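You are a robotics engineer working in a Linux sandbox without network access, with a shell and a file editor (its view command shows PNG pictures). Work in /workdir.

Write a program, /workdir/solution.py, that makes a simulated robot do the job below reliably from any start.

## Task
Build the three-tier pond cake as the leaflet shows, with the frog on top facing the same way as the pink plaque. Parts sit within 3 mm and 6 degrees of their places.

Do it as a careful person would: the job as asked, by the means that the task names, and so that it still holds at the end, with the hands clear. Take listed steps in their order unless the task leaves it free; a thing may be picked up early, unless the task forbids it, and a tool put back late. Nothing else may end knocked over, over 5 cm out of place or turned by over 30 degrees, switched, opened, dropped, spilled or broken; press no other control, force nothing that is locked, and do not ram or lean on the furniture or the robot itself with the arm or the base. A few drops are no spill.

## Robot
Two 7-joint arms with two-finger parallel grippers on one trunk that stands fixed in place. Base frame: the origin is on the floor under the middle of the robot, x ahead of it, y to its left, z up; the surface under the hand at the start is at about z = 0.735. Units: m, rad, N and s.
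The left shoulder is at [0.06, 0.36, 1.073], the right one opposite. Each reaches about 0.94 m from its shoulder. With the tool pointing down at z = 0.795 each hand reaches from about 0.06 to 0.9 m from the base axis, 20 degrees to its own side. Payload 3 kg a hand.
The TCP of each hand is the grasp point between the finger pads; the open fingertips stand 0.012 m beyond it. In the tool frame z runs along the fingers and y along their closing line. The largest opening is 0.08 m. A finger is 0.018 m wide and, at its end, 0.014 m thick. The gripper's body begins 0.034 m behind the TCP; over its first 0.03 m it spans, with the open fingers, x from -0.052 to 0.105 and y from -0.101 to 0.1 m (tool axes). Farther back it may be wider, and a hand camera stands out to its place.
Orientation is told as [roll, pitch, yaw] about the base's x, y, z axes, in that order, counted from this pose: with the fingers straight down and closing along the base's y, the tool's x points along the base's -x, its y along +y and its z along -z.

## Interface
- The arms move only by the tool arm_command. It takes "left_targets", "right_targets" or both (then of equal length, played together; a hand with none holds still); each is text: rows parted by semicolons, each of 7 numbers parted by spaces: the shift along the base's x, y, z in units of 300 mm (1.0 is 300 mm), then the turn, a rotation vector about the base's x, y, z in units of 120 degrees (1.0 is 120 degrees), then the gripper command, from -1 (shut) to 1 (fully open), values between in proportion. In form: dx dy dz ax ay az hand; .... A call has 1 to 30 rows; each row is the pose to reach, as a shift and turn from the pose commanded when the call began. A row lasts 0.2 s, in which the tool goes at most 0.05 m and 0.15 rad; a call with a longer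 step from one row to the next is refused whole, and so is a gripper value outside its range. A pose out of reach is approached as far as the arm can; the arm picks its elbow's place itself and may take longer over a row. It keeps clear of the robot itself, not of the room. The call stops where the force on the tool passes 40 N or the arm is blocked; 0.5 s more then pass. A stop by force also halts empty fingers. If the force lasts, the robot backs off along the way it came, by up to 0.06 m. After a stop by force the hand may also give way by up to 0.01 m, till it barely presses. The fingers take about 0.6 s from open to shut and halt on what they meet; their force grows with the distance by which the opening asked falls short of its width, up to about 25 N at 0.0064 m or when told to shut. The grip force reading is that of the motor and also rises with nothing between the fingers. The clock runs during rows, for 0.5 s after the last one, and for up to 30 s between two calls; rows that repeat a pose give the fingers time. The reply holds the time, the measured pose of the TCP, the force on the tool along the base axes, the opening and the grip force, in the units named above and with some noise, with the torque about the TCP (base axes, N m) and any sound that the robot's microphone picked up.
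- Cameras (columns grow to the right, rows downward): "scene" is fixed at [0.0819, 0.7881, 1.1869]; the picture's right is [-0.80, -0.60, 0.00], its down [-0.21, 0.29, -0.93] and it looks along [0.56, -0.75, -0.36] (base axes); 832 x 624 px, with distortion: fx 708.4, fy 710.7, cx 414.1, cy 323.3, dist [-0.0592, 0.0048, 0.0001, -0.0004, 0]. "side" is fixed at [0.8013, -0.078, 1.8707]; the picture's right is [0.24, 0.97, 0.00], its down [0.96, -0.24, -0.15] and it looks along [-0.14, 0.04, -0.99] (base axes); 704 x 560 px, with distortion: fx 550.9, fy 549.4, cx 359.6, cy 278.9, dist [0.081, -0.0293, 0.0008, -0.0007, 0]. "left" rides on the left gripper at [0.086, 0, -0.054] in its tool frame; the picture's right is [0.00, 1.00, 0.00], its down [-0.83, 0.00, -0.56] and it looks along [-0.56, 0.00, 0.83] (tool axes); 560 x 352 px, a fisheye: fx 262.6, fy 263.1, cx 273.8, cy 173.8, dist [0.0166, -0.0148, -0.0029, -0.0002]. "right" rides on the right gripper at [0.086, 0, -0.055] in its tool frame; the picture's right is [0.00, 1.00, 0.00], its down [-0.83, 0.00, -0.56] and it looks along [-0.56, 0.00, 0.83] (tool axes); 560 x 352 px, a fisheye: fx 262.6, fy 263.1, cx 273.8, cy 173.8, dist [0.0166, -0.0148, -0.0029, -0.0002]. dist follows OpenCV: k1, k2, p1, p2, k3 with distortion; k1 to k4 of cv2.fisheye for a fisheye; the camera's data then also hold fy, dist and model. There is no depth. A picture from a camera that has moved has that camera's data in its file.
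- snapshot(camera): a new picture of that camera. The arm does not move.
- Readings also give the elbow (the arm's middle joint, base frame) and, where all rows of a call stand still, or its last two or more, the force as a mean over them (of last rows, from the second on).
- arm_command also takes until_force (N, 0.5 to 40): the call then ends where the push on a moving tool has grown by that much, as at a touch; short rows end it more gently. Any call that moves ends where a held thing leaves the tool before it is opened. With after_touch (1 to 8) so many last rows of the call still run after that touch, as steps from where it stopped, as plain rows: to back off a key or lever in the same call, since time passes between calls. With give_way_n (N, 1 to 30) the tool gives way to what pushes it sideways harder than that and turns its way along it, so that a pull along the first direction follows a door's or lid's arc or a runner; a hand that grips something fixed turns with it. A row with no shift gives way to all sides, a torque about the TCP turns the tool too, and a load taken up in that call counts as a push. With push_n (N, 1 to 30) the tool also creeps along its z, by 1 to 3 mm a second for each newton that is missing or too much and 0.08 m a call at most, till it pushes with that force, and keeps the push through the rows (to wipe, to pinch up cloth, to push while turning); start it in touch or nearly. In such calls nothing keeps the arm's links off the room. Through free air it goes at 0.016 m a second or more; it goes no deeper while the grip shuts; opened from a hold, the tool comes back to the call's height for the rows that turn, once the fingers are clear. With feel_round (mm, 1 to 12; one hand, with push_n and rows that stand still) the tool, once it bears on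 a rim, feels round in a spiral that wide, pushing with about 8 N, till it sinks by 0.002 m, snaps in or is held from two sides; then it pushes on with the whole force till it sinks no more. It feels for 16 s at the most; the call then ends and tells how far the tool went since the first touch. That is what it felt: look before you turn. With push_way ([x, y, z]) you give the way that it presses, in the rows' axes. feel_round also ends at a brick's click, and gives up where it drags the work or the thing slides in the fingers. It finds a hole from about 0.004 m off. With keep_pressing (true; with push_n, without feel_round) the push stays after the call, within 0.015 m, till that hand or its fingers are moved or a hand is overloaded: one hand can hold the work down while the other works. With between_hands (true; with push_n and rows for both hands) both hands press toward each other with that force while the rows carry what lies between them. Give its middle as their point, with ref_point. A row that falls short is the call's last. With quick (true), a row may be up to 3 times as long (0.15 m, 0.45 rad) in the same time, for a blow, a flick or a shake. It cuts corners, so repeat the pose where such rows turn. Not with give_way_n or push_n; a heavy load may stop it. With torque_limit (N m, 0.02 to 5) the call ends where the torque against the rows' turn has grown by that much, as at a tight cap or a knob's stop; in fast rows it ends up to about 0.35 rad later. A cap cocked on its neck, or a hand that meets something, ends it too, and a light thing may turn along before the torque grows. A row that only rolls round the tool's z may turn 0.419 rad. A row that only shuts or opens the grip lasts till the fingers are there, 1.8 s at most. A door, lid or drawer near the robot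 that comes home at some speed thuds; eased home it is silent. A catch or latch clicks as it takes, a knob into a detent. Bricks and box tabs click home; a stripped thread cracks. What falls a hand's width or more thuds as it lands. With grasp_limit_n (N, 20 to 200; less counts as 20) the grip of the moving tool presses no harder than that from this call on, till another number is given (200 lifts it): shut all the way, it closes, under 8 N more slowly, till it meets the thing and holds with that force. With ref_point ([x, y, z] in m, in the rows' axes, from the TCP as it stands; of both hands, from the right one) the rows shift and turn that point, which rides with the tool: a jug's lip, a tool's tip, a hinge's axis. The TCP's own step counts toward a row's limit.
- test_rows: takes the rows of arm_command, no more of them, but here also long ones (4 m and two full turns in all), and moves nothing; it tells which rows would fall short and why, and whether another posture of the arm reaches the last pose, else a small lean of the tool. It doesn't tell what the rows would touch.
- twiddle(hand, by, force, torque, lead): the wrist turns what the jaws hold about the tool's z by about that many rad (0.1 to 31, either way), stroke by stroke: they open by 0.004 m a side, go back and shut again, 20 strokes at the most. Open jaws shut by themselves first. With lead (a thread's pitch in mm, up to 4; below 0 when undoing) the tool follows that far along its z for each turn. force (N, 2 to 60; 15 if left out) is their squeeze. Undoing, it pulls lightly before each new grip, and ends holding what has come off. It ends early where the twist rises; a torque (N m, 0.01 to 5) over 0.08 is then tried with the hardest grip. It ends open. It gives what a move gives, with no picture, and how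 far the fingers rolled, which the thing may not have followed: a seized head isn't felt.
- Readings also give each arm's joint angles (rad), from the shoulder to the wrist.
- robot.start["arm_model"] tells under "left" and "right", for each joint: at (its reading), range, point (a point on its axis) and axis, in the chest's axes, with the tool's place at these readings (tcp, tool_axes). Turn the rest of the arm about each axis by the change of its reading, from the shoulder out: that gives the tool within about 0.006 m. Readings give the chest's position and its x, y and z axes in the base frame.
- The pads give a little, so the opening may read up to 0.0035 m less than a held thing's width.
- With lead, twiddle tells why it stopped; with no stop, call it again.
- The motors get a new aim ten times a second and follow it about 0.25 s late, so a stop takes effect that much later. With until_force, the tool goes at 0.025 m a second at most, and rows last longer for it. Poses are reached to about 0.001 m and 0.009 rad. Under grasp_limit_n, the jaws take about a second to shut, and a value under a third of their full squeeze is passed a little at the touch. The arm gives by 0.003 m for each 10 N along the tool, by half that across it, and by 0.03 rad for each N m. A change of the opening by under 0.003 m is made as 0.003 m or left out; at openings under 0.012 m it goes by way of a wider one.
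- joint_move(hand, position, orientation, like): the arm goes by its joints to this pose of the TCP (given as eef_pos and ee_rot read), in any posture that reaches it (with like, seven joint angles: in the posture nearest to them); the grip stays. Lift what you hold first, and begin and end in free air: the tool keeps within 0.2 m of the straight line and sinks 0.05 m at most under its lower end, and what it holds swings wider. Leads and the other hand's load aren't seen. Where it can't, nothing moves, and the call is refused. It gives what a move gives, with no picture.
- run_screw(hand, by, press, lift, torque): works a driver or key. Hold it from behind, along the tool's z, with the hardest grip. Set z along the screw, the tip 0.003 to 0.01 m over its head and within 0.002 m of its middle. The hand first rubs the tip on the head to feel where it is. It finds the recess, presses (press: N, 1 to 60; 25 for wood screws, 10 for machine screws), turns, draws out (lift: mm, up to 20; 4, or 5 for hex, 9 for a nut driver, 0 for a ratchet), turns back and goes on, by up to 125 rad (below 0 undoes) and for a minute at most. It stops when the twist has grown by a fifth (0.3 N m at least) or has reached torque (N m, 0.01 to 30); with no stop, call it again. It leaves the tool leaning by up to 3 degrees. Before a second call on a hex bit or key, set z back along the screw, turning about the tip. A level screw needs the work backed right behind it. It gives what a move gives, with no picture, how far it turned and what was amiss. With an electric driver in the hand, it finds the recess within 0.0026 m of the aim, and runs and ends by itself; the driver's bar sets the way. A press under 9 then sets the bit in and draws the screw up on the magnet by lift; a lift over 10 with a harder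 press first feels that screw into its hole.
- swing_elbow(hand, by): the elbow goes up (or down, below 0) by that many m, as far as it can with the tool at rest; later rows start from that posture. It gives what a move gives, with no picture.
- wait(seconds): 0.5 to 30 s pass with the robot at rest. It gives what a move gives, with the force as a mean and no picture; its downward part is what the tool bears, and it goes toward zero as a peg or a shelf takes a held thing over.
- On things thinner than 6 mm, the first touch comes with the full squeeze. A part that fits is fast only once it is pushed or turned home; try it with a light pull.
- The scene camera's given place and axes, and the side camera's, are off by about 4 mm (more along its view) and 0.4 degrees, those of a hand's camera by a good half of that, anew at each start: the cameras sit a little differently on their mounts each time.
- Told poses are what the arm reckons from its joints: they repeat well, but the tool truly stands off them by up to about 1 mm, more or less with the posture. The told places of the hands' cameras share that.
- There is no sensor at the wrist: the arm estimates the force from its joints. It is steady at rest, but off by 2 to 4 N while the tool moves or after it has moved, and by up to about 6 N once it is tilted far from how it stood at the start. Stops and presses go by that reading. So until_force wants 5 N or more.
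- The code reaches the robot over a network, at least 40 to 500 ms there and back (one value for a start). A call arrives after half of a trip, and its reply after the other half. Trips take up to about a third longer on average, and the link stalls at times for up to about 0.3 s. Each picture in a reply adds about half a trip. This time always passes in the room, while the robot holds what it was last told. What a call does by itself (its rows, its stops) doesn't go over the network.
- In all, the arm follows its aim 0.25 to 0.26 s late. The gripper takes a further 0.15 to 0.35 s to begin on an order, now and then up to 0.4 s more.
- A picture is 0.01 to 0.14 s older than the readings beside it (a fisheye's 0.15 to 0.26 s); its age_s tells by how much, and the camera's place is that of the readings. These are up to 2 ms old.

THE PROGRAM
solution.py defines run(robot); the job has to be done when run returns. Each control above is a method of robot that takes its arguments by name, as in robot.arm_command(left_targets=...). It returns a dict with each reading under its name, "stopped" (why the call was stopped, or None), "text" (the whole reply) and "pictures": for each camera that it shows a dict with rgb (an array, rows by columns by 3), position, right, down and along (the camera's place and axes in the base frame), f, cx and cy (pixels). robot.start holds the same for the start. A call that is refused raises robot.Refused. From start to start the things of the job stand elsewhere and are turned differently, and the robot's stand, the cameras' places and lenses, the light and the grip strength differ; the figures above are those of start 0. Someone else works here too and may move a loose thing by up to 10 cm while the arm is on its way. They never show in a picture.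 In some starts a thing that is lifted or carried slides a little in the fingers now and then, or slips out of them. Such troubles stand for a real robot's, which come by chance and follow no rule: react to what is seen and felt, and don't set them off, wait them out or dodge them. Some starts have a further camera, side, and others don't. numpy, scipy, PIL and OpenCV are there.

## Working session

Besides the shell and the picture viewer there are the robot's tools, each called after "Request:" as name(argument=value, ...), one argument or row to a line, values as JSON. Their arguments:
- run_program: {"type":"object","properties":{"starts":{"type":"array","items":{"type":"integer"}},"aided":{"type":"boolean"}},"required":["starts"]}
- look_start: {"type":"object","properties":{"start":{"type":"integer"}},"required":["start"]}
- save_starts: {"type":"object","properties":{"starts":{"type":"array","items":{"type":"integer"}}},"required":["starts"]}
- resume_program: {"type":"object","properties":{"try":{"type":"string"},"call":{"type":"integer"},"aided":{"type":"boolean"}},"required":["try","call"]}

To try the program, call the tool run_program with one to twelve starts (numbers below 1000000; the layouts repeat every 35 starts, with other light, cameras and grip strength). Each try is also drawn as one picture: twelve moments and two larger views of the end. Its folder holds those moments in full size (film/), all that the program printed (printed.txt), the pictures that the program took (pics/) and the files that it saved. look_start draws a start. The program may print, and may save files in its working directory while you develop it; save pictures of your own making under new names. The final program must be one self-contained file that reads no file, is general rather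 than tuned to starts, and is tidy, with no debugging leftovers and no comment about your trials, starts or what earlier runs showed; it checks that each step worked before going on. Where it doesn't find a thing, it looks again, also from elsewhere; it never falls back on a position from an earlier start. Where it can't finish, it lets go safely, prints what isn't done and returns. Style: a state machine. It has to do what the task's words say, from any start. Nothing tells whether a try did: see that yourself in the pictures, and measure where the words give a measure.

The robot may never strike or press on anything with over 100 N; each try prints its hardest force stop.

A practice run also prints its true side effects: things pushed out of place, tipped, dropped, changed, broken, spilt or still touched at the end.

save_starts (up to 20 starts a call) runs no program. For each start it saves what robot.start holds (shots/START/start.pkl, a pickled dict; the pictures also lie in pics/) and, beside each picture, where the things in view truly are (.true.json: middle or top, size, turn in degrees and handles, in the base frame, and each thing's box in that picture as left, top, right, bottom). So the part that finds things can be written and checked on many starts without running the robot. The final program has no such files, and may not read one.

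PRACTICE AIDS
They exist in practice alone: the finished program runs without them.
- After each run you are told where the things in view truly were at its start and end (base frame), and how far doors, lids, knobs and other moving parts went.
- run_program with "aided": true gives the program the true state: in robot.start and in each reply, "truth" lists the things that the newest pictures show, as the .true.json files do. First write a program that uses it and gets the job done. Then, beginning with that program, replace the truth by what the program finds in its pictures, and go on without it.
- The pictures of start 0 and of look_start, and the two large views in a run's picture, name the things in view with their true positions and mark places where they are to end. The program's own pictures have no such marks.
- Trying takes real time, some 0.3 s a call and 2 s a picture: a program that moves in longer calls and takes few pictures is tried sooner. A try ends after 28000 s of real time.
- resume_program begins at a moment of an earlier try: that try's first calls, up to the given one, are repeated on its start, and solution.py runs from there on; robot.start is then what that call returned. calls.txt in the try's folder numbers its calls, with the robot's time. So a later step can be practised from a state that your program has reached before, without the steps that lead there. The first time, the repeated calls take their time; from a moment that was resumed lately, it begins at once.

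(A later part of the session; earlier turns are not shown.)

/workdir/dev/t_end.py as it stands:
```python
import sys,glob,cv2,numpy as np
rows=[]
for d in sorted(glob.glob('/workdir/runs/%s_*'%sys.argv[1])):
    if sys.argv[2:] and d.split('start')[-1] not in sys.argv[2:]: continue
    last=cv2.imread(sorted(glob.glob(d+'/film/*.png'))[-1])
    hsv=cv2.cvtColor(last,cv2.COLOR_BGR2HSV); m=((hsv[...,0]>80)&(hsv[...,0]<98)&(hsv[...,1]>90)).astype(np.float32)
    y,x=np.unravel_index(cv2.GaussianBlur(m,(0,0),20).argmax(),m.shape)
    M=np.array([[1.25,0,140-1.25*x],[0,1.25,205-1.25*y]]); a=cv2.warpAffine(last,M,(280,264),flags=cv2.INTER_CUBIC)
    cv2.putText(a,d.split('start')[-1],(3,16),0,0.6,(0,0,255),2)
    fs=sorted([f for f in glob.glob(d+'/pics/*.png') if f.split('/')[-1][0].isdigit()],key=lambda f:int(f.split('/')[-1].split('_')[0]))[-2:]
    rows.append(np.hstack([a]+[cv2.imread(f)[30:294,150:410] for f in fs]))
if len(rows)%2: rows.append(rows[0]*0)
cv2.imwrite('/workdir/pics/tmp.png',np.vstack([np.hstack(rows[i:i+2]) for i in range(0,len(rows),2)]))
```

Request:
run_program(
  starts=[420011,385013,630016,245020,805021,595023,175025,910028,665031,315034],
)

```text
start 420011: the program ran to its end; ended at 883 s after 532 calls; force stops 0; side effects: none; picture: runs/034_start420011/film.png
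truly, at the start (base frame, m): large show cake middle [0.586, -0.074, 0.771], turned -90.0 degrees; cake pillar middle [0.41, 0.203, 0.765], turned -45.0 degrees; cake pillar middle [0.43, 0.064, 0.765], turned -70.0 degrees; cake pillar middle [0.623, 0.335, 0.765], turned -20.0 degrees; cake pillar middle [0.427, 0.006, 0.765], turned 80.0 degrees; middle cake tier middle [0.808, 0.064, 0.787], turned -4.0 degrees; small cake tier middle [0.749, 0.272, 0.76], turned -45.0 degrees; lily pad middle [0.621, 0.225, 0.742], turned 5.0 degrees; sugar frog middle [0.452, -0.464, 0.754], turned 131.0 degrees; white sugar lily middle [0.37, -0.022, 0.753], turned 151.0 degrees; pink sugar lily middle [0.396, -0.426, 0.755], turned -96.0 degrees; yellow sugar lily middle [0.497, -0.533, 0.755], turned -95.0 degrees; white sugar lily middle [0.502, -0.576, 0.753], turned -171.0 degrees; yellow sugar lily middle [0.677, -0.572, 0.755], turned -173.0 degrees; white sugar lily middle [0.419, -0.348, 0.753], turned 71.0 degrees; pink sugar lily middle [0.397, -0.203, 0.755], turned 118.0 degrees
truly, at the end (base frame, m): large show cake middle [0.586, -0.074, 0.771], turned -90.0 degrees; cake pillar middle [0.556, -0.044, 0.821], turned 105.0 degrees; cake pillar middle [0.617, -0.105, 0.821], turned -115.0 degrees; cake pillar middle [0.617, -0.044, 0.821], turned -20.0 degrees; cake pillar middle [0.556, -0.105, 0.821], turned 80.0 degrees; middle cake tier middle [0.587, -0.075, 0.894], turned 0.0 degrees; small cake tier middle [0.587, -0.075, 0.957], turned -74.0 degrees; lily pad middle [0.587, -0.075, 0.975], turned -24.0 degrees; sugar frog middle [0.587, -0.075, 0.99], turned -88.0 degrees; white sugar lily middle [0.63, -0.074, 0.9], turned 117.0 degrees; pink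 sugar lily middle [0.602, 0.014, 0.811], turned 6.0 degrees; yellow sugar lily middle [0.529, -0.006, 0.811], turned -63.0 degrees; white sugar lily middle [0.587, -0.031, 0.9], turned -152.0 degrees; yellow sugar lily middle [0.529, -0.142, 0.811], turned -33.0 degrees; white sugar lily middle [0.588, -0.118, 0.9], turned 133.0 degrees; pink sugar lily middle [0.497, -0.074, 0.811], turned -153.0 degrees
Setback: the right arm did not get there: stopped (right hand): the held thing left the tool; the commanded pose is now the measured one
The pillar is not where it should be.
The pond cake is built.

start 385013: the program ran to its end; ended at 924 s after 560 calls; force stops 0; side effects: none; picture: runs/034_start385013/film.png
truly, at the start (base frame, m): large show cake middle [0.734, -0.043, 0.771], turned -93.0 degrees; cake pillar middle [0.69, 0.295, 0.765], turned 19.0 degrees; cake pillar middle [0.548, 0.084, 0.765], turned 24.0 degrees; cake pillar middle [0.701, 0.149, 0.765], turned 69.0 degrees; cake pillar middle [0.858, 0.405, 0.765], turned 110.0 degrees; middle cake tier middle [0.896, 0.297, 0.787], turned -90.0 degrees; small cake tier middle [0.582, 0.407, 0.76], turned -52.0 degrees; lily pad middle [0.549, 0.179, 0.742], turned -75.0 degrees; sugar frog middle [0.547, 0.019, 0.754], turned 55.0 degrees; white sugar lily middle [0.54, -0.087, 0.753], turned -59.0 degrees; pink sugar lily middle [0.583, -0.374, 0.755], turned -156.0 degrees; yellow sugar lily middle [0.578, -0.261, 0.755], turned 49.0 degrees; white sugar lily middle [0.837, -0.34, 0.753], turned 64.0 degrees; yellow sugar lily middle [0.862, -0.454, 0.755], turned -177.0 degrees; white sugar lily middle [0.598, -0.513, 0.753], turned -164.0 degrees; pink sugar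 lily middle [0.572, -0.319, 0.755], turned 142.0 degrees
truly, at the end (base frame, m): large show cake middle [0.734, -0.043, 0.771], turned -93.0 degrees; cake pillar middle [0.705, -0.011, 0.821], turned -30.0 degrees; cake pillar middle [0.763, -0.075, 0.821], turned 20.0 degrees; cake pillar middle [0.702, -0.072, 0.821], turned 51.0 degrees; cake pillar middle [0.766, -0.014, 0.821], turned 17.0 degrees; middle cake tier middle [0.735, -0.043, 0.894], turned -93.0 degrees; small cake tier middle [0.734, -0.043, 0.957], turned 170.0 degrees; lily pad middle [0.734, -0.042, 0.975], turned 132.0 degrees; sugar frog middle [0.734, -0.043, 0.99], turned -93.0 degrees; white sugar lily middle [0.778, -0.045, 0.9], turned -81.0 degrees; pink sugar lily middle [0.754, 0.043, 0.811], turned -168.0 degrees; yellow sugar lily middle [0.681, 0.028, 0.811], turned 129.0 degrees; white sugar lily middle [0.692, -0.04, 0.9], turned 69.0 degrees; yellow sugar lily middle [0.673, -0.108, 0.811], turned -96.0 degrees; white sugar lily middle [0.732, -0.085, 0.9], turned 68.0 degrees; pink sugar lily middle [0.645, -0.038, 0.811], turned -126.0 degrees
The pink lily is not where it should be.
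The pond cake is built.

start 630016: the program ran to its end; ended at 1014 s after 590 calls; force stops 0; side effects: none; picture: runs/034_start630016/film.png
truly, at the start (base frame, m): large show cake middle [0.532, -0.006, 0.771], turned 88.0 degrees; cake pillar middle [0.73, 0.391, 0.765], turned 117.0 degrees; cake pillar middle [0.509, 0.16, 0.765], turned 12.0 degrees; cake pillar middle [0.494, 0.384, 0.765], turned 60.0 degrees; cake pillar middle [0.749, 0.074, 0.765], turned 75.0 degrees; middle cake tier middle [0.658, 0.217, 0.787], turned 89.0 degrees; small cake tier middle [0.622, 0.363, 0.76], turned 178.0 degrees; lily pad middle [0.53, 0.317, 0.742], turned -132.0 degrees; sugar frog middle [0.345, -0.292, 0.754], turned 18.0 degrees; white sugar lily middle [0.403, -0.351, 0.753], turned 102.0 degrees; pink sugar lily middle [0.352, 0.016, 0.755], turned -13.0 degrees; yellow sugar lily middle [0.359, -0.463, 0.755], turned 1.0 degrees; white sugar lily middle [0.734, -0.308, 0.746], turned -67.0 degrees; yellow sugar lily middle [0.444, -0.184, 0.755], turned -12.0 degrees; white sugar lily middle [0.473, -0.445, 0.753], turned 61.0 degrees; pink sugar lily middle [0.353, -0.352, 0.755], turned 91.0 degrees
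truly, at the end (base frame, m): large show cake middle [0.532, -0.006, 0.771], turned 88.0 degrees; cake pillar middle [0.503, 0.025, 0.821], turned 10.0 degrees; cake pillar middle [0.561, -0.038, 0.821], turned -35.0 degrees; cake pillar middle [0.501, -0.036, 0.821], turned 59.0 degrees; cake pillar middle [0.564, 0.022, 0.821], turned -92.0 degrees; middle cake tier middle [0.533, -0.007, 0.894], turned 88.0 degrees; small cake tier middle [0.533, -0.006, 0.957], turned 146.0 degrees; lily pad middle [0.533, -0.006, 0.975], turned -165.0 degrees; sugar frog middle [0.533, -0.006, 0.99], turned 89.0 degrees; white sugar lily middle [0.532, -0.05, 0.9], turned 175.0 degrees; pink sugar lily middle [0.513, -0.093, 0.811], turned 3.0 degrees; yellow sugar lily middle [0.592, 0.059, 0.811], turned 57.0 degrees; white sugar lily middle [0.576, -0.008, 0.9], turned -47.0 degrees; yellow sugar lily middle [0.587, -0.077, 0.811], turned -140.0 degrees; white sugar lily middle [0.49, -0.005, 0.9], turned -50.0 degrees; pink sugar lily middle [0.52, 0.082, 0.811], turned 130.0 degrees
Setback: the left arm did not get there: stopped in row 2 (left hand): the held thing left the tool; the commanded pose is now the measured one
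The pillar is not where it should be.
The pond cake is built.

start 245020: the program ran to its end; ended at 832 s after 525 calls; force stops 0; side effects: none; picture: runs/034_start245020/film.png
truly, at the start (base frame, m): large show cake middle [0.635, -0.08, 0.771], turned -90.0 degrees; cake pillar middle [0.594, 0.296, 0.765], turned -171.0 degrees; cake pillar middle [0.475, -0.007, 0.765], turned 78.0 degrees; cake pillar middle [0.743, 0.132, 0.765], turned -9.0 degrees; cake pillar middle [0.5, 0.223, 0.765], turned -156.0 degrees; middle cake tier middle [0.631, 0.154, 0.787], turned -104.0 degrees; small cake tier middle [0.788, 0.298, 0.76], turned 60.0 degrees; lily pad middle [0.566, 0.362, 0.742], turned -31.0 degrees; sugar frog middle [0.608, -0.583, 0.754], turned -156.0 degrees; white sugar lily middle [0.428, -0.278, 0.753], turned -179.0 degrees; pink sugar lily middle [0.451, -0.132, 0.755], turned -172.0 degrees; yellow sugar lily middle [0.69, -0.557, 0.755], turned 149.0 degrees; white sugar lily middle [0.439, -0.37, 0.753], turned 56.0 degrees; yellow sugar lily middle [0.448, -0.425, 0.755], turned 142.0 degrees; white sugar lily middle [0.476, -0.477, 0.753], turned 170.0 degrees; pink sugar lily middle [0.75, -0.237, 0.755], turned 10.0 degrees
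truly, at the end (base frame, m): large show cake middle [0.635, -0.05, 0.771], turned -90.0 degrees; cake pillar middle [0.605, -0.08, 0.821], turned 159.0 degrees; cake pillar middle [0.665, -0.08, 0.821], turned 153.0 degrees; cake pillar middle [0.666, -0.02, 0.821], turned -24.0 degrees; cake pillar middle [0.605, -0.019, 0.821], turned -171.0 degrees; middle cake tier middle [0.636, -0.05, 0.894], turned -90.0 degrees; small cake tier middle [0.636, -0.05, 0.957], turned 29.0 degrees; lily pad middle [0.635, -0.05, 0.975], turned -136.0 degrees; sugar frog middle [0.635, -0.05, 0.99], turned -90.0 degrees; white sugar lily middle [0.593, -0.049, 0.9], turned 176.0 degrees; pink sugar lily middle [0.65, -0.137, 0.811], turned -123.0 degrees; yellow sugar lily middle [0.579, 0.019, 0.811], turned -168.0 degrees; white sugar lily middle [0.635, -0.093, 0.9], turned 132.0 degrees; yellow sugar lily middle [0.577, -0.117, 0.811], turned -153.0 degrees; white sugar lily middle [0.636, -0.007, 0.9], turned -93.0 degrees; pink sugar lily middle [0.546, -0.049, 0.811], turned 41.0 degrees
Setback: the cake is not where it was
The pond cake is built.

start 805021: the program ran to its end; ended at 949 s after 540 calls; force stops 0; side effects: none; picture: runs/034_start805021/film.png
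truly, at the start (base frame, m): large show cake middle [0.585, 0.02, 0.771], turned -90.0 degrees; cake pillar middle [0.417, 0.382, 0.765], turned 41.0 degrees; cake pillar middle [0.545, 0.357, 0.765], turned -65.0 degrees; cake pillar middle [0.382, 0.281, 0.765], turned 130.0 degrees; cake pillar middle [0.411, 0.145, 0.765], turned -111.0 degrees; middle cake tier middle [0.727, 0.246, 0.787], turned -88.0 degrees; small cake tier middle [0.631, 0.441, 0.76], turned 54.0 degrees; lily pad middle [0.361, 0.062, 0.742], turned 133.0 degrees; sugar frog middle [0.7, -0.209, 0.754], turned 120.0 degrees; white sugar lily middle [0.375, -0.203, 0.753], turned 60.0 degrees; pink sugar lily middle [0.426, -0.243, 0.755], turned -161.0 degrees; yellow sugar lily middle [0.693, -0.299, 0.755], turned 34.0 degrees; white sugar lily middle [0.666, -0.396, 0.753], turned 161.0 degrees; yellow sugar lily middle [0.395, -0.061, 0.755], turned -40.0 degrees; white sugar lily middle [0.387, -0.154, 0.753], turned -84.0 degrees; pink sugar lily middle [0.4, -0.392, 0.755], turned 132.0 degrees
truly, at the end (base frame, m): large show cake middle [0.585, 0.02, 0.771], turned -90.0 degrees; cake pillar middle [0.555, -0.011, 0.821], turned -5.0 degrees; cake pillar middle [0.616, -0.011, 0.821], turned -110.0 degrees; cake pillar middle [0.616, 0.05, 0.821], turned 116.0 degrees; cake pillar middle [0.555, 0.05, 0.821], turned -125.0 degrees; middle cake tier middle [0.585, 0.019, 0.894], turned -90.0 degrees; small cake tier middle [0.586, 0.019, 0.957], turned -51.0 degrees; lily pad middle [0.585, 0.019, 0.975], turned 145.0 degrees; sugar frog middle [0.585, 0.019, 0.99], turned -91.0 degrees; white sugar lily middle [0.585, 0.063, 0.9], turned 102.0 degrees; pink sugar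 lily middle [0.496, 0.02, 0.811], turned -153.0 degrees; yellow sugar lily middle [0.528, -0.048, 0.811], turned 57.0 degrees; white sugar lily middle [0.542, 0.019, 0.9], turned -108.0 degrees; yellow sugar lily middle [0.528, 0.088, 0.811], turned 12.0 degrees; white sugar lily middle [0.585, -0.024, 0.9], turned -48.0 degrees; pink sugar lily middle [0.601, -0.068, 0.811], turned -18.0 degrees
The white lily is not where it should be.
The pond cake is built.

start 595023: the program ran to its end; ended at 819 s after 512 calls; force stops 0; side effects: none; picture: runs/034_start595023/film.png
truly, at the start (base frame, m): large show cake middle [0.635, -0.048, 0.771], turned 179.0 degrees; cake pillar middle [0.666, 0.152, 0.765], turned -152.0 degrees; cake pillar middle [0.697, 0.268, 0.765], turned -156.0 degrees; cake pillar middle [0.6, 0.395, 0.765], turned 48.0 degrees; cake pillar middle [0.434, 0.294, 0.765], turned 69.0 degrees; middle cake tier middle [0.87, 0.186, 0.787], turned -6.0 degrees; small cake tier middle [0.86, 0.419, 0.76], turned -7.0 degrees; lily pad middle [0.596, 0.182, 0.742], turned 106.0 degrees; sugar frog middle [0.473, 0.059, 0.754], turned -93.0 degrees; white sugar lily middle [0.805, 0.079, 0.753], turned 10.0 degrees; pink sugar lily middle [0.441, -0.283, 0.755], turned -89.0 degrees; yellow sugar lily middle [0.512, -0.474, 0.755], turned 40.0 degrees; white sugar lily middle [0.702, -0.481, 0.753], turned -112.0 degrees; yellow sugar lily middle [0.46, -0.345, 0.755], turned 169.0 degrees; white sugar lily middle [0.748, -0.229, 0.753], turned -19.0 degrees; pink sugar lily middle [0.6, -0.519, 0.755], turned -141.0 degrees
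truly, at the end (base frame, m): large show cake middle [0.635, -0.048, 0.771], turned 179.0 degrees; cake pillar middle [0.605, -0.078, 0.821], turned 177.0 degrees; cake pillar middle [0.665, -0.079, 0.821], turned 173.0 degrees; cake pillar middle [0.667, -0.018, 0.821], turned 78.0 degrees; cake pillar middle [0.606, -0.017, 0.821], turned 27.0 degrees; middle cake tier middle [0.636, -0.048, 0.894], turned -1.0 degrees; small cake tier middle [0.636, -0.047, 0.957], turned 6.0 degrees; lily pad middle [0.636, -0.047, 0.975], turned 45.0 degrees; sugar frog middle [0.636, -0.047, 0.99], turned 178.0 degrees; white sugar lily middle [0.593, -0.047, 0.9], turned -5.0 degrees; pink sugar lily middle [0.723, -0.065, 0.811], turned -84.0 degrees; yellow sugar lily middle [0.569, 0.011, 0.811], turned 131.0 degrees; white sugar lily middle [0.637, -0.005, 0.9], turned -73.0 degrees; yellow sugar lily middle [0.705, 0.008, 0.811], turned -140.0 degrees; white sugar lily middle [0.635, -0.09, 0.9], turned 70.0 degrees; pink sugar lily middle [0.548, -0.061, 0.811], turned -64.0 degrees
The pond cake is built.

start 175025: the program ran to its end; ended at 910 s after 540 calls; force stops 0; side effects: none; picture: runs/034_start175025/film.png
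truly, at the start (base frame, m): large show cake middle [0.635, 0.02, 0.771], turned -90.0 degrees; cake pillar middle [0.668, 0.341, 0.765], turned 120.0 degrees; cake pillar middle [0.471, 0.341, 0.765], turned 164.0 degrees; cake pillar middle [0.443, 0.132, 0.765], turned 145.0 degrees; cake pillar middle [0.569, 0.254, 0.765], turned -134.0 degrees; middle cake tier middle [0.83, 0.246, 0.787], turned 179.0 degrees; small cake tier middle [0.657, 0.255, 0.76], turned -39.0 degrees; lily pad middle [0.48, 0.446, 0.742], turned 34.0 degrees; sugar frog middle [0.497, -0.361, 0.754], turned 59.0 degrees; white sugar lily middle [0.475, 0.074, 0.753], turned -68.0 degrees; pink sugar lily middle [0.455, -0.295, 0.755], turned -97.0 degrees; yellow sugar lily middle [0.736, -0.234, 0.755], turned -156.0 degrees; white sugar lily middle [0.669, -0.436, 0.753], turned 19.0 degrees; yellow sugar lily middle [0.737, -0.437, 0.755], turned -146.0 degrees; white sugar lily middle [0.466, -0.018, 0.753], turned 62.0 degrees; pink sugar lily middle [0.49, -0.225, 0.755], turned 154.0 degrees
truly, at the end (base frame, m): large show cake middle [0.635, 0.02, 0.771], turned -90.0 degrees; cake pillar middle [0.666, -0.011, 0.821], turned 74.0 degrees; cake pillar middle [0.605, -0.011, 0.821], turned 134.0 degrees; cake pillar middle [0.605, 0.05, 0.821], turned 129.0 degrees; cake pillar middle [0.666, 0.05, 0.821], turned -149.0 degrees; middle cake tier middle [0.636, 0.02, 0.894], turned -180.0 degrees; small cake tier middle [0.635, 0.02, 0.957], turned -53.0 degrees; lily pad middle [0.635, 0.02, 0.975], turned -86.0 degrees; sugar frog middle [0.635, 0.02, 0.99], turned -91.0 degrees; white sugar lily middle [0.592, 0.019, 0.9], turned -47.0 degrees; pink sugar lily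 middle [0.546, 0.02, 0.811], turned -78.0 degrees; yellow sugar lily middle [0.578, 0.089, 0.811], turned -63.0 degrees; white sugar lily middle [0.636, -0.023, 0.9], turned -108.0 degrees; yellow sugar lily middle [0.578, -0.048, 0.811], turned 88.0 degrees; white sugar lily middle [0.635, 0.062, 0.9], turned -81.0 degrees; pink sugar lily middle [0.651, -0.068, 0.811], turned 42.0 degrees
The pink lily is not where it should be.
The pond cake is built.

start 910028: the program ran to its end; ended at 1241 s after 699 calls; force stops 0; side effects: none; picture: runs/034_start910028/film.png
truly, at the start (base frame, m): large show cake middle [0.615, -0.051, 0.771], turned -91.0 degrees; cake pillar middle [0.578, 0.369, 0.765], turned 74.0 degrees; cake pillar middle [0.582, 0.33, 0.765], turned 6.0 degrees; cake pillar middle [0.743, 0.146, 0.765], turned -11.0 degrees; cake pillar middle [0.785, 0.058, 0.765], turned 53.0 degrees; middle cake tier middle [0.626, 0.184, 0.787], turned -102.0 degrees; small cake tier middle [0.853, 0.238, 0.76], turned -65.0 degrees; lily pad middle [0.427, 0.253, 0.742], turned 94.0 degrees; sugar frog middle [0.432, -0.077, 0.754], turned -72.0 degrees; white sugar lily middle [0.476, -0.276, 0.746], turned 13.0 degrees; pink sugar lily middle [0.7, -0.503, 0.755], turned 177.0 degrees; yellow sugar lily middle [0.433, -0.191, 0.755], turned -164.0 degrees; white sugar lily middle [0.439, -0.247, 0.753], turned -76.0 degrees; yellow sugar lily middle [0.477, -0.486, 0.755], turned 166.0 degrees; white sugar lily middle [0.756, -0.352, 0.753], turned -116.0 degrees; pink sugar lily middle [0.447, -0.409, 0.755], turned 71.0 degrees
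truly, at the end (base frame, m): large show cake middle [0.615, -0.051, 0.771], turned -91.0 degrees; cake pillar middle [0.584, -0.081, 0.821], turned -47.0 degrees; cake pillar middle [0.585, -0.02, 0.821], turned -40.0 degrees; cake pillar middle [0.646, -0.021, 0.821], turned -72.0 degrees; cake pillar middle [0.645, -0.082, 0.821], turned 36.0 degrees; middle cake tier middle [0.615, -0.051, 0.894], turned -91.0 degrees; small cake tier middle [0.615, -0.051, 0.957], turned -96.0 degrees; lily pad middle [0.614, -0.05, 0.975], turned 78.0 degrees; sugar frog middle [0.614, -0.05, 0.99], turned -91.0 degrees; white sugar lily middle [0.658, -0.052, 0.9], turned 119.0 degrees; pink sugar lily middle [0.629, -0.139, 0.811], turned 42.0 degrees; yellow sugar lily middle [0.557, -0.118, 0.811], turned -154.0 degrees; white sugar lily middle [0.614, -0.094, 0.9], turned 11.0 degrees; yellow sugar lily middle [0.559, 0.018, 0.811], turned -154.0 degrees; white sugar lily middle [0.571, -0.05, 0.9], turned -109.0 degrees; pink sugar lily middle [0.631, 0.036, 0.811], turned 161.0 degrees
The pond cake is built.

start 665031: the program ran to its end; ended at 864 s after 515 calls; force stops 0; side effects: none; picture: runs/034_start665031/film.png
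truly, at the start (base frame, m): large show cake middle [0.574, 0.007, 0.771], turned -87.0 degrees; cake pillar middle [0.611, 0.217, 0.765], turned 89.0 degrees; cake pillar middle [0.62, 0.4, 0.765], turned -73.0 degrees; cake pillar middle [0.542, 0.352, 0.765], turned 142.0 degrees; cake pillar middle [0.524, 0.411, 0.765], turned 124.0 degrees; middle cake tier middle [0.771, 0.251, 0.787], turned -119.0 degrees; small cake tier middle [0.7, 0.414, 0.76], turned 9.0 degrees; lily pad middle [0.409, 0.399, 0.742], turned -82.0 degrees; sugar frog middle [0.399, 0.134, 0.754], turned -8.0 degrees; white sugar lily middle [0.4, -0.065, 0.753], turned 111.0 degrees; pink sugar lily middle [0.396, 0.03, 0.755], turned -176.0 degrees; yellow sugar lily middle [0.746, -0.19, 0.755], turned 134.0 degrees; white sugar lily middle [0.739, -0.353, 0.753], turned 102.0 degrees; yellow sugar lily middle [0.466, -0.207, 0.755], turned -16.0 degrees; white sugar lily middle [0.731, -0.416, 0.753], turned -141.0 degrees; pink sugar lily middle [0.443, -0.282, 0.755], turned 13.0 degrees
truly, at the end (base frame, m): large show cake middle [0.574, 0.007, 0.771], turned -87.0 degrees; cake pillar middle [0.604, 0.038, 0.821], turned 62.0 degrees; cake pillar middle [0.545, -0.025, 0.821], turned -114.0 degrees; cake pillar middle [0.543, 0.036, 0.821], turned 115.0 degrees; cake pillar middle [0.606, -0.023, 0.821], turned 36.0 degrees; middle cake tier middle [0.575, 0.007, 0.894], turned -178.0 degrees; small cake tier middle [0.575, 0.007, 0.957], turned -34.0 degrees; lily pad middle [0.575, 0.007, 0.975], turned -119.0 degrees; sugar frog middle [0.574, 0.007, 0.99], turned -87.0 degrees; white sugar lily middle [0.573, 0.049, 0.9], turned 140.0 degrees; pink sugar lily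 middle [0.594, -0.08, 0.811], turned 15.0 degrees; yellow sugar lily middle [0.521, -0.064, 0.811], turned 149.0 degrees; white sugar lily middle [0.577, -0.037, 0.9], turned -165.0 degrees; yellow sugar lily middle [0.514, 0.072, 0.811], turned 74.0 degrees; white sugar lily middle [0.618, 0.008, 0.9], turned 180.0 degrees; pink sugar lily middle [0.586, 0.095, 0.811], turned 107.0 degrees
The white lily is not where it should be.
The pond cake is built.

start 315034: the program ran to its end; ended at 1631 s after 962 calls; force stops 0; side effects: none; picture: runs/034_start315034/film.png
truly, at the start (base frame, m): large show cake middle [0.535, -0.03, 0.771], turned -90.0 degrees; cake pillar middle [0.813, 0.33, 0.765], turned 79.0 degrees; cake pillar middle [0.378, 0.054, 0.765], turned 150.0 degrees; cake pillar middle [0.731, 0.399, 0.765], turned 141.0 degrees; cake pillar middle [0.683, 0.392, 0.765], turned 15.0 degrees; middle cake tier middle [0.688, 0.192, 0.787], turned 83.0 degrees; small cake tier middle [0.555, 0.227, 0.76], turned 115.0 degrees; lily pad middle [0.572, 0.319, 0.742], turned 2.0 degrees; sugar frog middle [0.35, -0.076, 0.754], turned 11.0 degrees; white sugar lily middle [0.461, -0.523, 0.753], turned 41.0 degrees; pink sugar lily middle [0.432, -0.294, 0.755], turned -168.0 degrees; yellow sugar lily middle [0.362, -0.291, 0.755], turned -141.0 degrees; white sugar lily middle [0.371, -0.21, 0.753], turned 177.0 degrees; yellow sugar lily middle [0.58, -0.544, 0.755], turned -62.0 degrees; white sugar lily middle [0.38, -0.452, 0.753], turned -159.0 degrees; pink sugar lily middle [0.565, -0.491, 0.755], turned -93.0 degrees
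truly, at the end (base frame, m): large show cake middle [0.535, -0.03, 0.771], turned -90.0 degrees; cake pillar middle [0.565, -0.061, 0.821], turned 93.0 degrees; cake pillar middle [0.505, -0.061, 0.821], turned 151.0 degrees; cake pillar middle [0.504, 0.001, 0.821], turned 35.0 degrees; cake pillar middle [0.565, 0.001, 0.821], turned -91.0 degrees; middle cake tier middle [0.535, -0.03, 0.894], turned 90.0 degrees; small cake tier middle [0.535, -0.03, 0.957], turned -94.0 degrees; lily pad middle [0.535, -0.03, 0.975], turned -28.0 degrees; sugar frog middle [0.535, -0.03, 0.99], turned -90.0 degrees; white sugar lily middle [0.535, 0.013, 0.9], turned 57.0 degrees; pink sugar lily middle [0.55, -0.117, 0.811], turned 74.0 degrees; yellow sugar lily middle [0.478, 0.038, 0.811], turned -78.0 degrees; white sugar lily middle [0.578, -0.03, 0.9], turned 162.0 degrees; yellow sugar lily middle [0.477, -0.098, 0.811], turned 132.0 degrees; white sugar lily middle [0.492, -0.03, 0.9], turned -137.0 degrees; pink sugar lily middle [0.446, -0.03, 0.811], turned 12.0 degrees
The pink lily is not where it should be.
Setback: the left arm did not get there: stopped (left hand): the held thing left the tool; the commanded pose is now the measured one
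The small tier is not where it should be.
The pond cake is built.
```

```bash
cd /workdir; python dev/t_end.py 034; cmp solution.py dev/final_033.txt && echo SAME; wc -l solution.py
```

```text
SAME
2195 solution.py
```

View /workdir/pics/tmp.png

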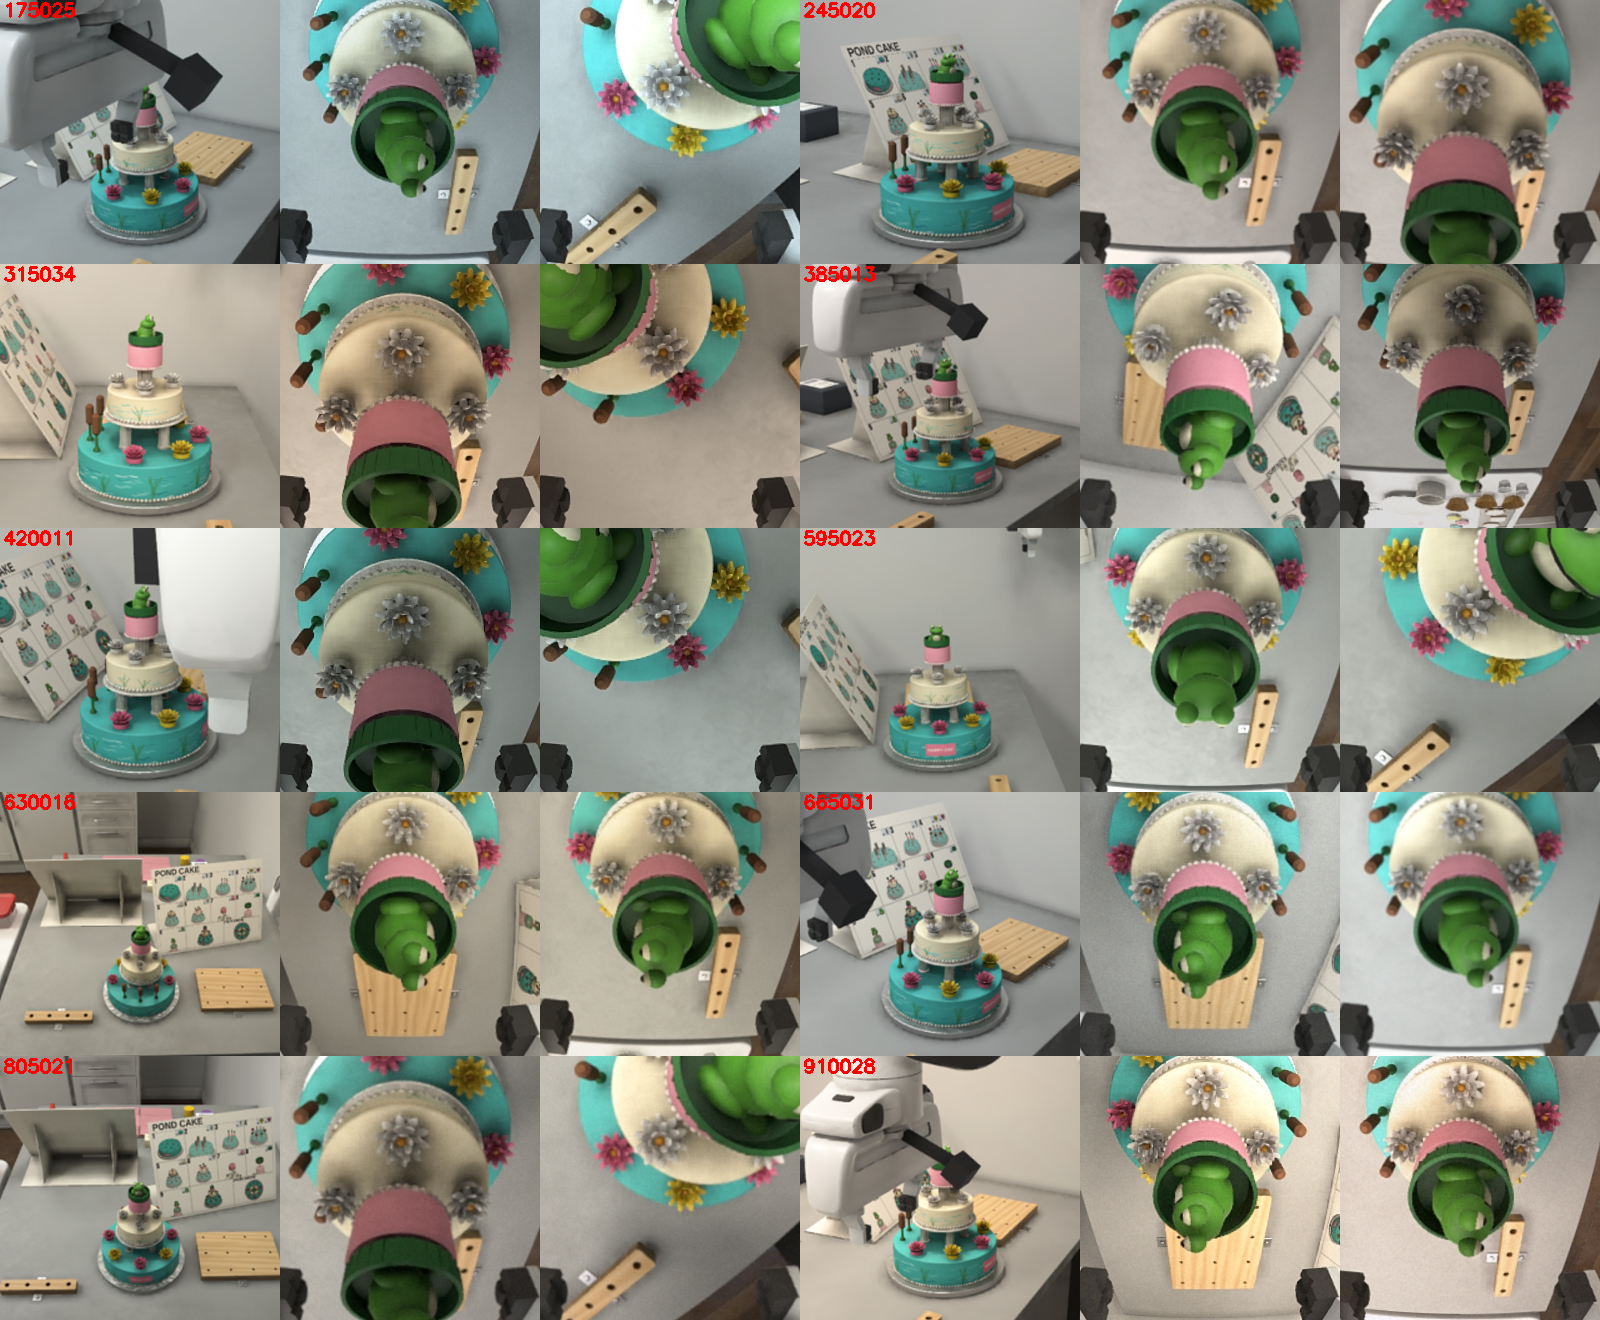

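```bash
cd /workdir; cat dev/t_end.py; ls -d tries/034* 2>/dev/null | head -20; ls
```

```text
import sys,glob,cv2,numpy as np
rows=[]
for d in sorted(glob.glob('/workdir/runs/%s_*'%sys.argv[1])):
    if sys.argv[2:] and d.split('start')[-1] not in sys.argv[2:]: continue
    last=cv2.imread(sorted(glob.glob(d+'/film/*.png'))[-1])
    hsv=cv2.cvtColor(last,cv2.COLOR_BGR2HSV); m=((hsv[...,0]>80)&(hsv[...,0]<98)&(hsv[...,1]>90)).astype(np.float32)
    y,x=np.unravel_index(cv2.GaussianBlur(m,(0,0),20).argmax(),m.shape)
    M=np.array([[1.25,0,140-1.25*x],[0,1.25,205-1.25*y]]); a=cv2.warpAffine(last,M,(280,264),flags=cv2.INTER_CUBIC)
    cv2.putText(a,d.split('start')[-1],(3,16),0,0.6,(0,0,255),2)
    fs=sorted([f for f in glob.glob(d+'/pics/*.png') if f.split('/')[-1][0].isdigit()],key=lambda f:int(f.split('/')[-1].split('_')[0]))[-2:]
    rows.append(np.hstack([a]+[cv2.imread(f)[30:294,150:410] for f in fs]))
if len(rows)%2: rows.append(rows[0]*0)
cv2.imwrite('/workdir/pics/tmp.png',np.vstack([np.hstack(rows[i:i+2]) for i in range(0,len(rows),2)]))
__pycache__
dev
pics
runs
shots
solution.py
src
start0
```

```bash
cd /workdir; d=$(ls -d runs/034_*175025); ls $d; ls $d/film; tail -5 $d/calls.txt | cut -c1-250; tail -4 $d/printed.txt; for x in runs/03[34]_*; do echo $x $(tail -1 $x/printed.txt) $(tail -1 $x/calls.txt | cut -c1-60); done
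```

```text
calls.txt
film
film.png
pics
printed.txt
solution.py
00_0s.png
01_37s.png
02_64s.png
03_110s.png
04_168s.png
05_212s.png
06_299s.png
07_369s.png
08_512s.png
09_711s.png
10_789s.png
11_910s.png
536 905.0 s joint_move
537 906.1 s wait
538 906.2 s snapshot
539 907.6 s arm_command
540 910.4 s joint_move
The pink lily is not where it should be.
The pond cake is built.
runs/033_start111125 The pond cake is built. 526 1008.5 s joint_move
runs/033_start204817 The pond cake is built. 549 1046.9 s joint_move
runs/033_start318244 The pond cake is built. 520 1001.2 s joint_move
runs/033_start35984 The pond cake is built. 527 901.6 s joint_move
runs/033_start450573 The pond cake is built. 526 864.0 s joint_move
runs/033_start499819 The pond cake is built. 536 969.8 s joint_move
runs/033_start563011 The pond cake is built. 514 883.7 s joint_move
runs/033_start700170 The pond cake is built. 559 922.7 s joint_move
runs/033_start877762 The pond cake is built. 519 872.4 s joint_move
runs/033_start962022 The pond cake is built. 569 1211.0 s joint_move
runs/034_start175025 The pond cake is built. 540 910.4 s joint_move
runs/034_start245020 The pond cake is built. 525 831.9 s joint_move
runs/034_start315034 The pond cake is built. 962 1630.5 s joint_move
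runs/034_start385013 The pond cake is built. 560 923.8 s joint_move
runs/034_start420011 The pond cake is built. 532 883.0 s joint_move
runs/034_start595023 The pond cake is built. 512 819.4 s joint_move
runs/034_start630016 The pond cake is built. 590 1013.6 s joint_move
runs/034_start665031 The pond cake is built. 515 864.2 s joint_move
runs/034_start805021 The pond cake is built. 540 949.4 s joint_move
runs/034_start910028 The pond cake is built. 699 1240.8 s joint_move
```

View /workdir/runs/034_start175025/film.png

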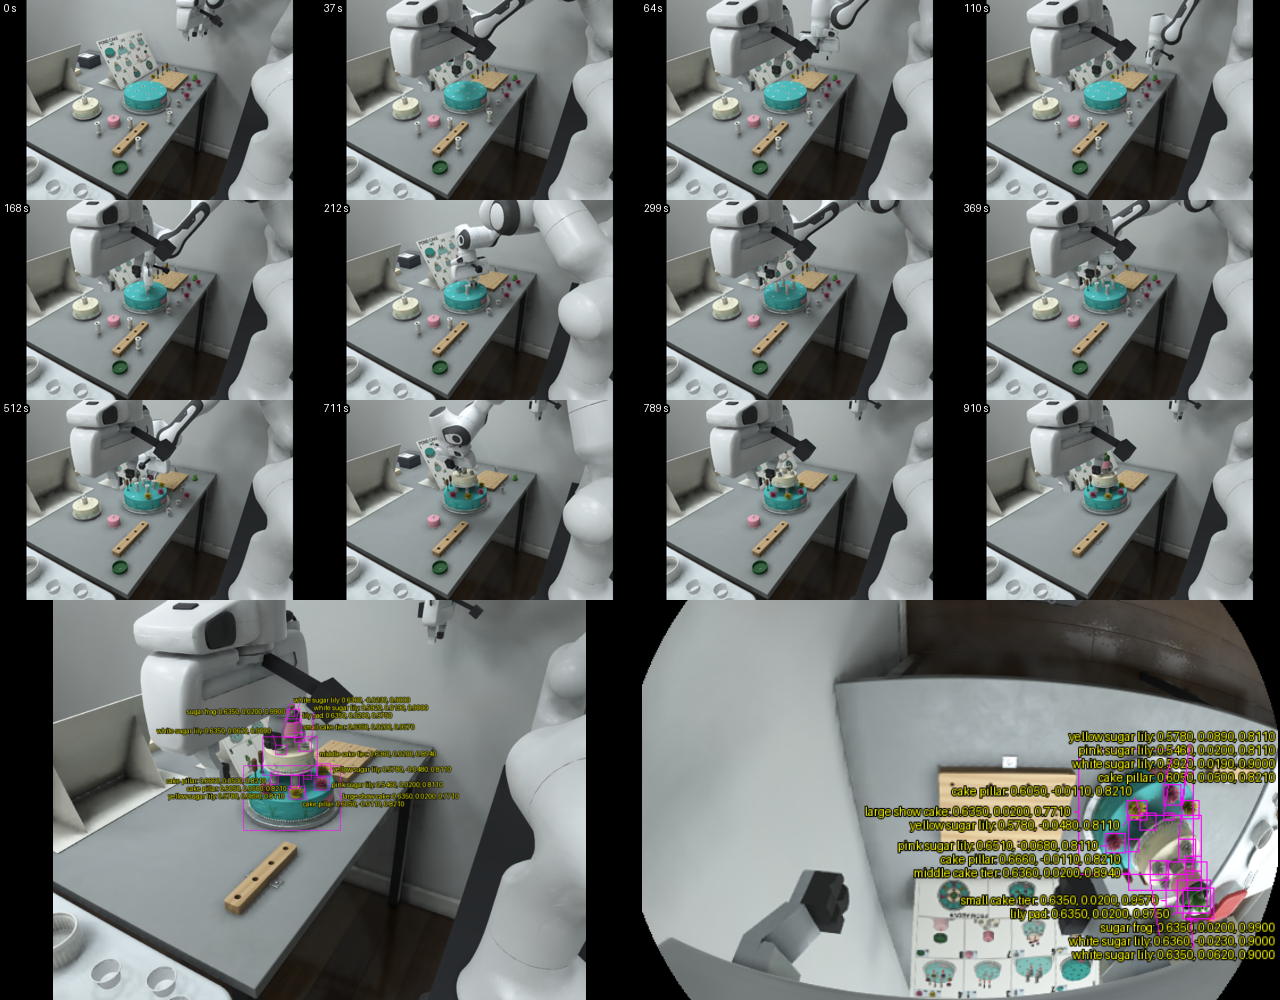

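```bash
cd /workdir; for x in runs/03[34]_*; do echo "== $x"; cat $x/printed.txt; done
```

```text
== runs/033_start111125
The pond cake is built.
== runs/033_start204817
The pink lily is not where it should be.
The pond cake is built.
== runs/033_start318244
The pond cake is built.
== runs/033_start35984
The pond cake is built.
== runs/033_start450573
Setback: the large cake is not where it should be
The pond cake is built.
== runs/033_start499819
The white lily is not where it should be.
Setback: the right arm did not get there: stopped in row 3 (right hand): the held thing left the tool; the commanded pose is now the measured one
The yellow lily is not where it should be.
The pond cake is built.
== runs/033_start563011
The lily pad is not where it should be.
The pond cake is built.
== runs/033_start700170
The pond cake is built.
== runs/033_start877762
The pond cake is built.
== runs/033_start962022
The pond cake is built.
== runs/034_start175025
The pink lily is not where it should be.
The pond cake is built.
== runs/034_start245020
Setback: the cake is not where it was
The pond cake is built.
== runs/034_start315034
The pink lily is not where it should be.
Setback: the left arm did not get there: stopped (left hand): the held thing left the tool; the commanded pose is now the measured one
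The small tier is not where it should be.
The pond cake is built.
== runs/034_start385013
The pink lily is not where it should be.
The pond cake is built.
== runs/034_start420011
Setback: the right arm did not get there: stopped (right hand): the held thing left the tool; the commanded pose is now the measured one
The pillar is not where it should be.
The pond cake is built.
== runs/034_start595023
The pond cake is built.
== runs/034_start630016
Setback: the left arm did not get there: stopped in row 2 (left hand): the held thing left the tool; the commanded pose is now the measured one
The pillar is not where it should be.
The pond cake is built.
== runs/034_start665031
The white lily is not where it should be.
The pond cake is built.
== runs/034_start805021
The white lily is not where it should be.
The pond cake is built.
== runs/034_start910028
The pond cake is built.
```

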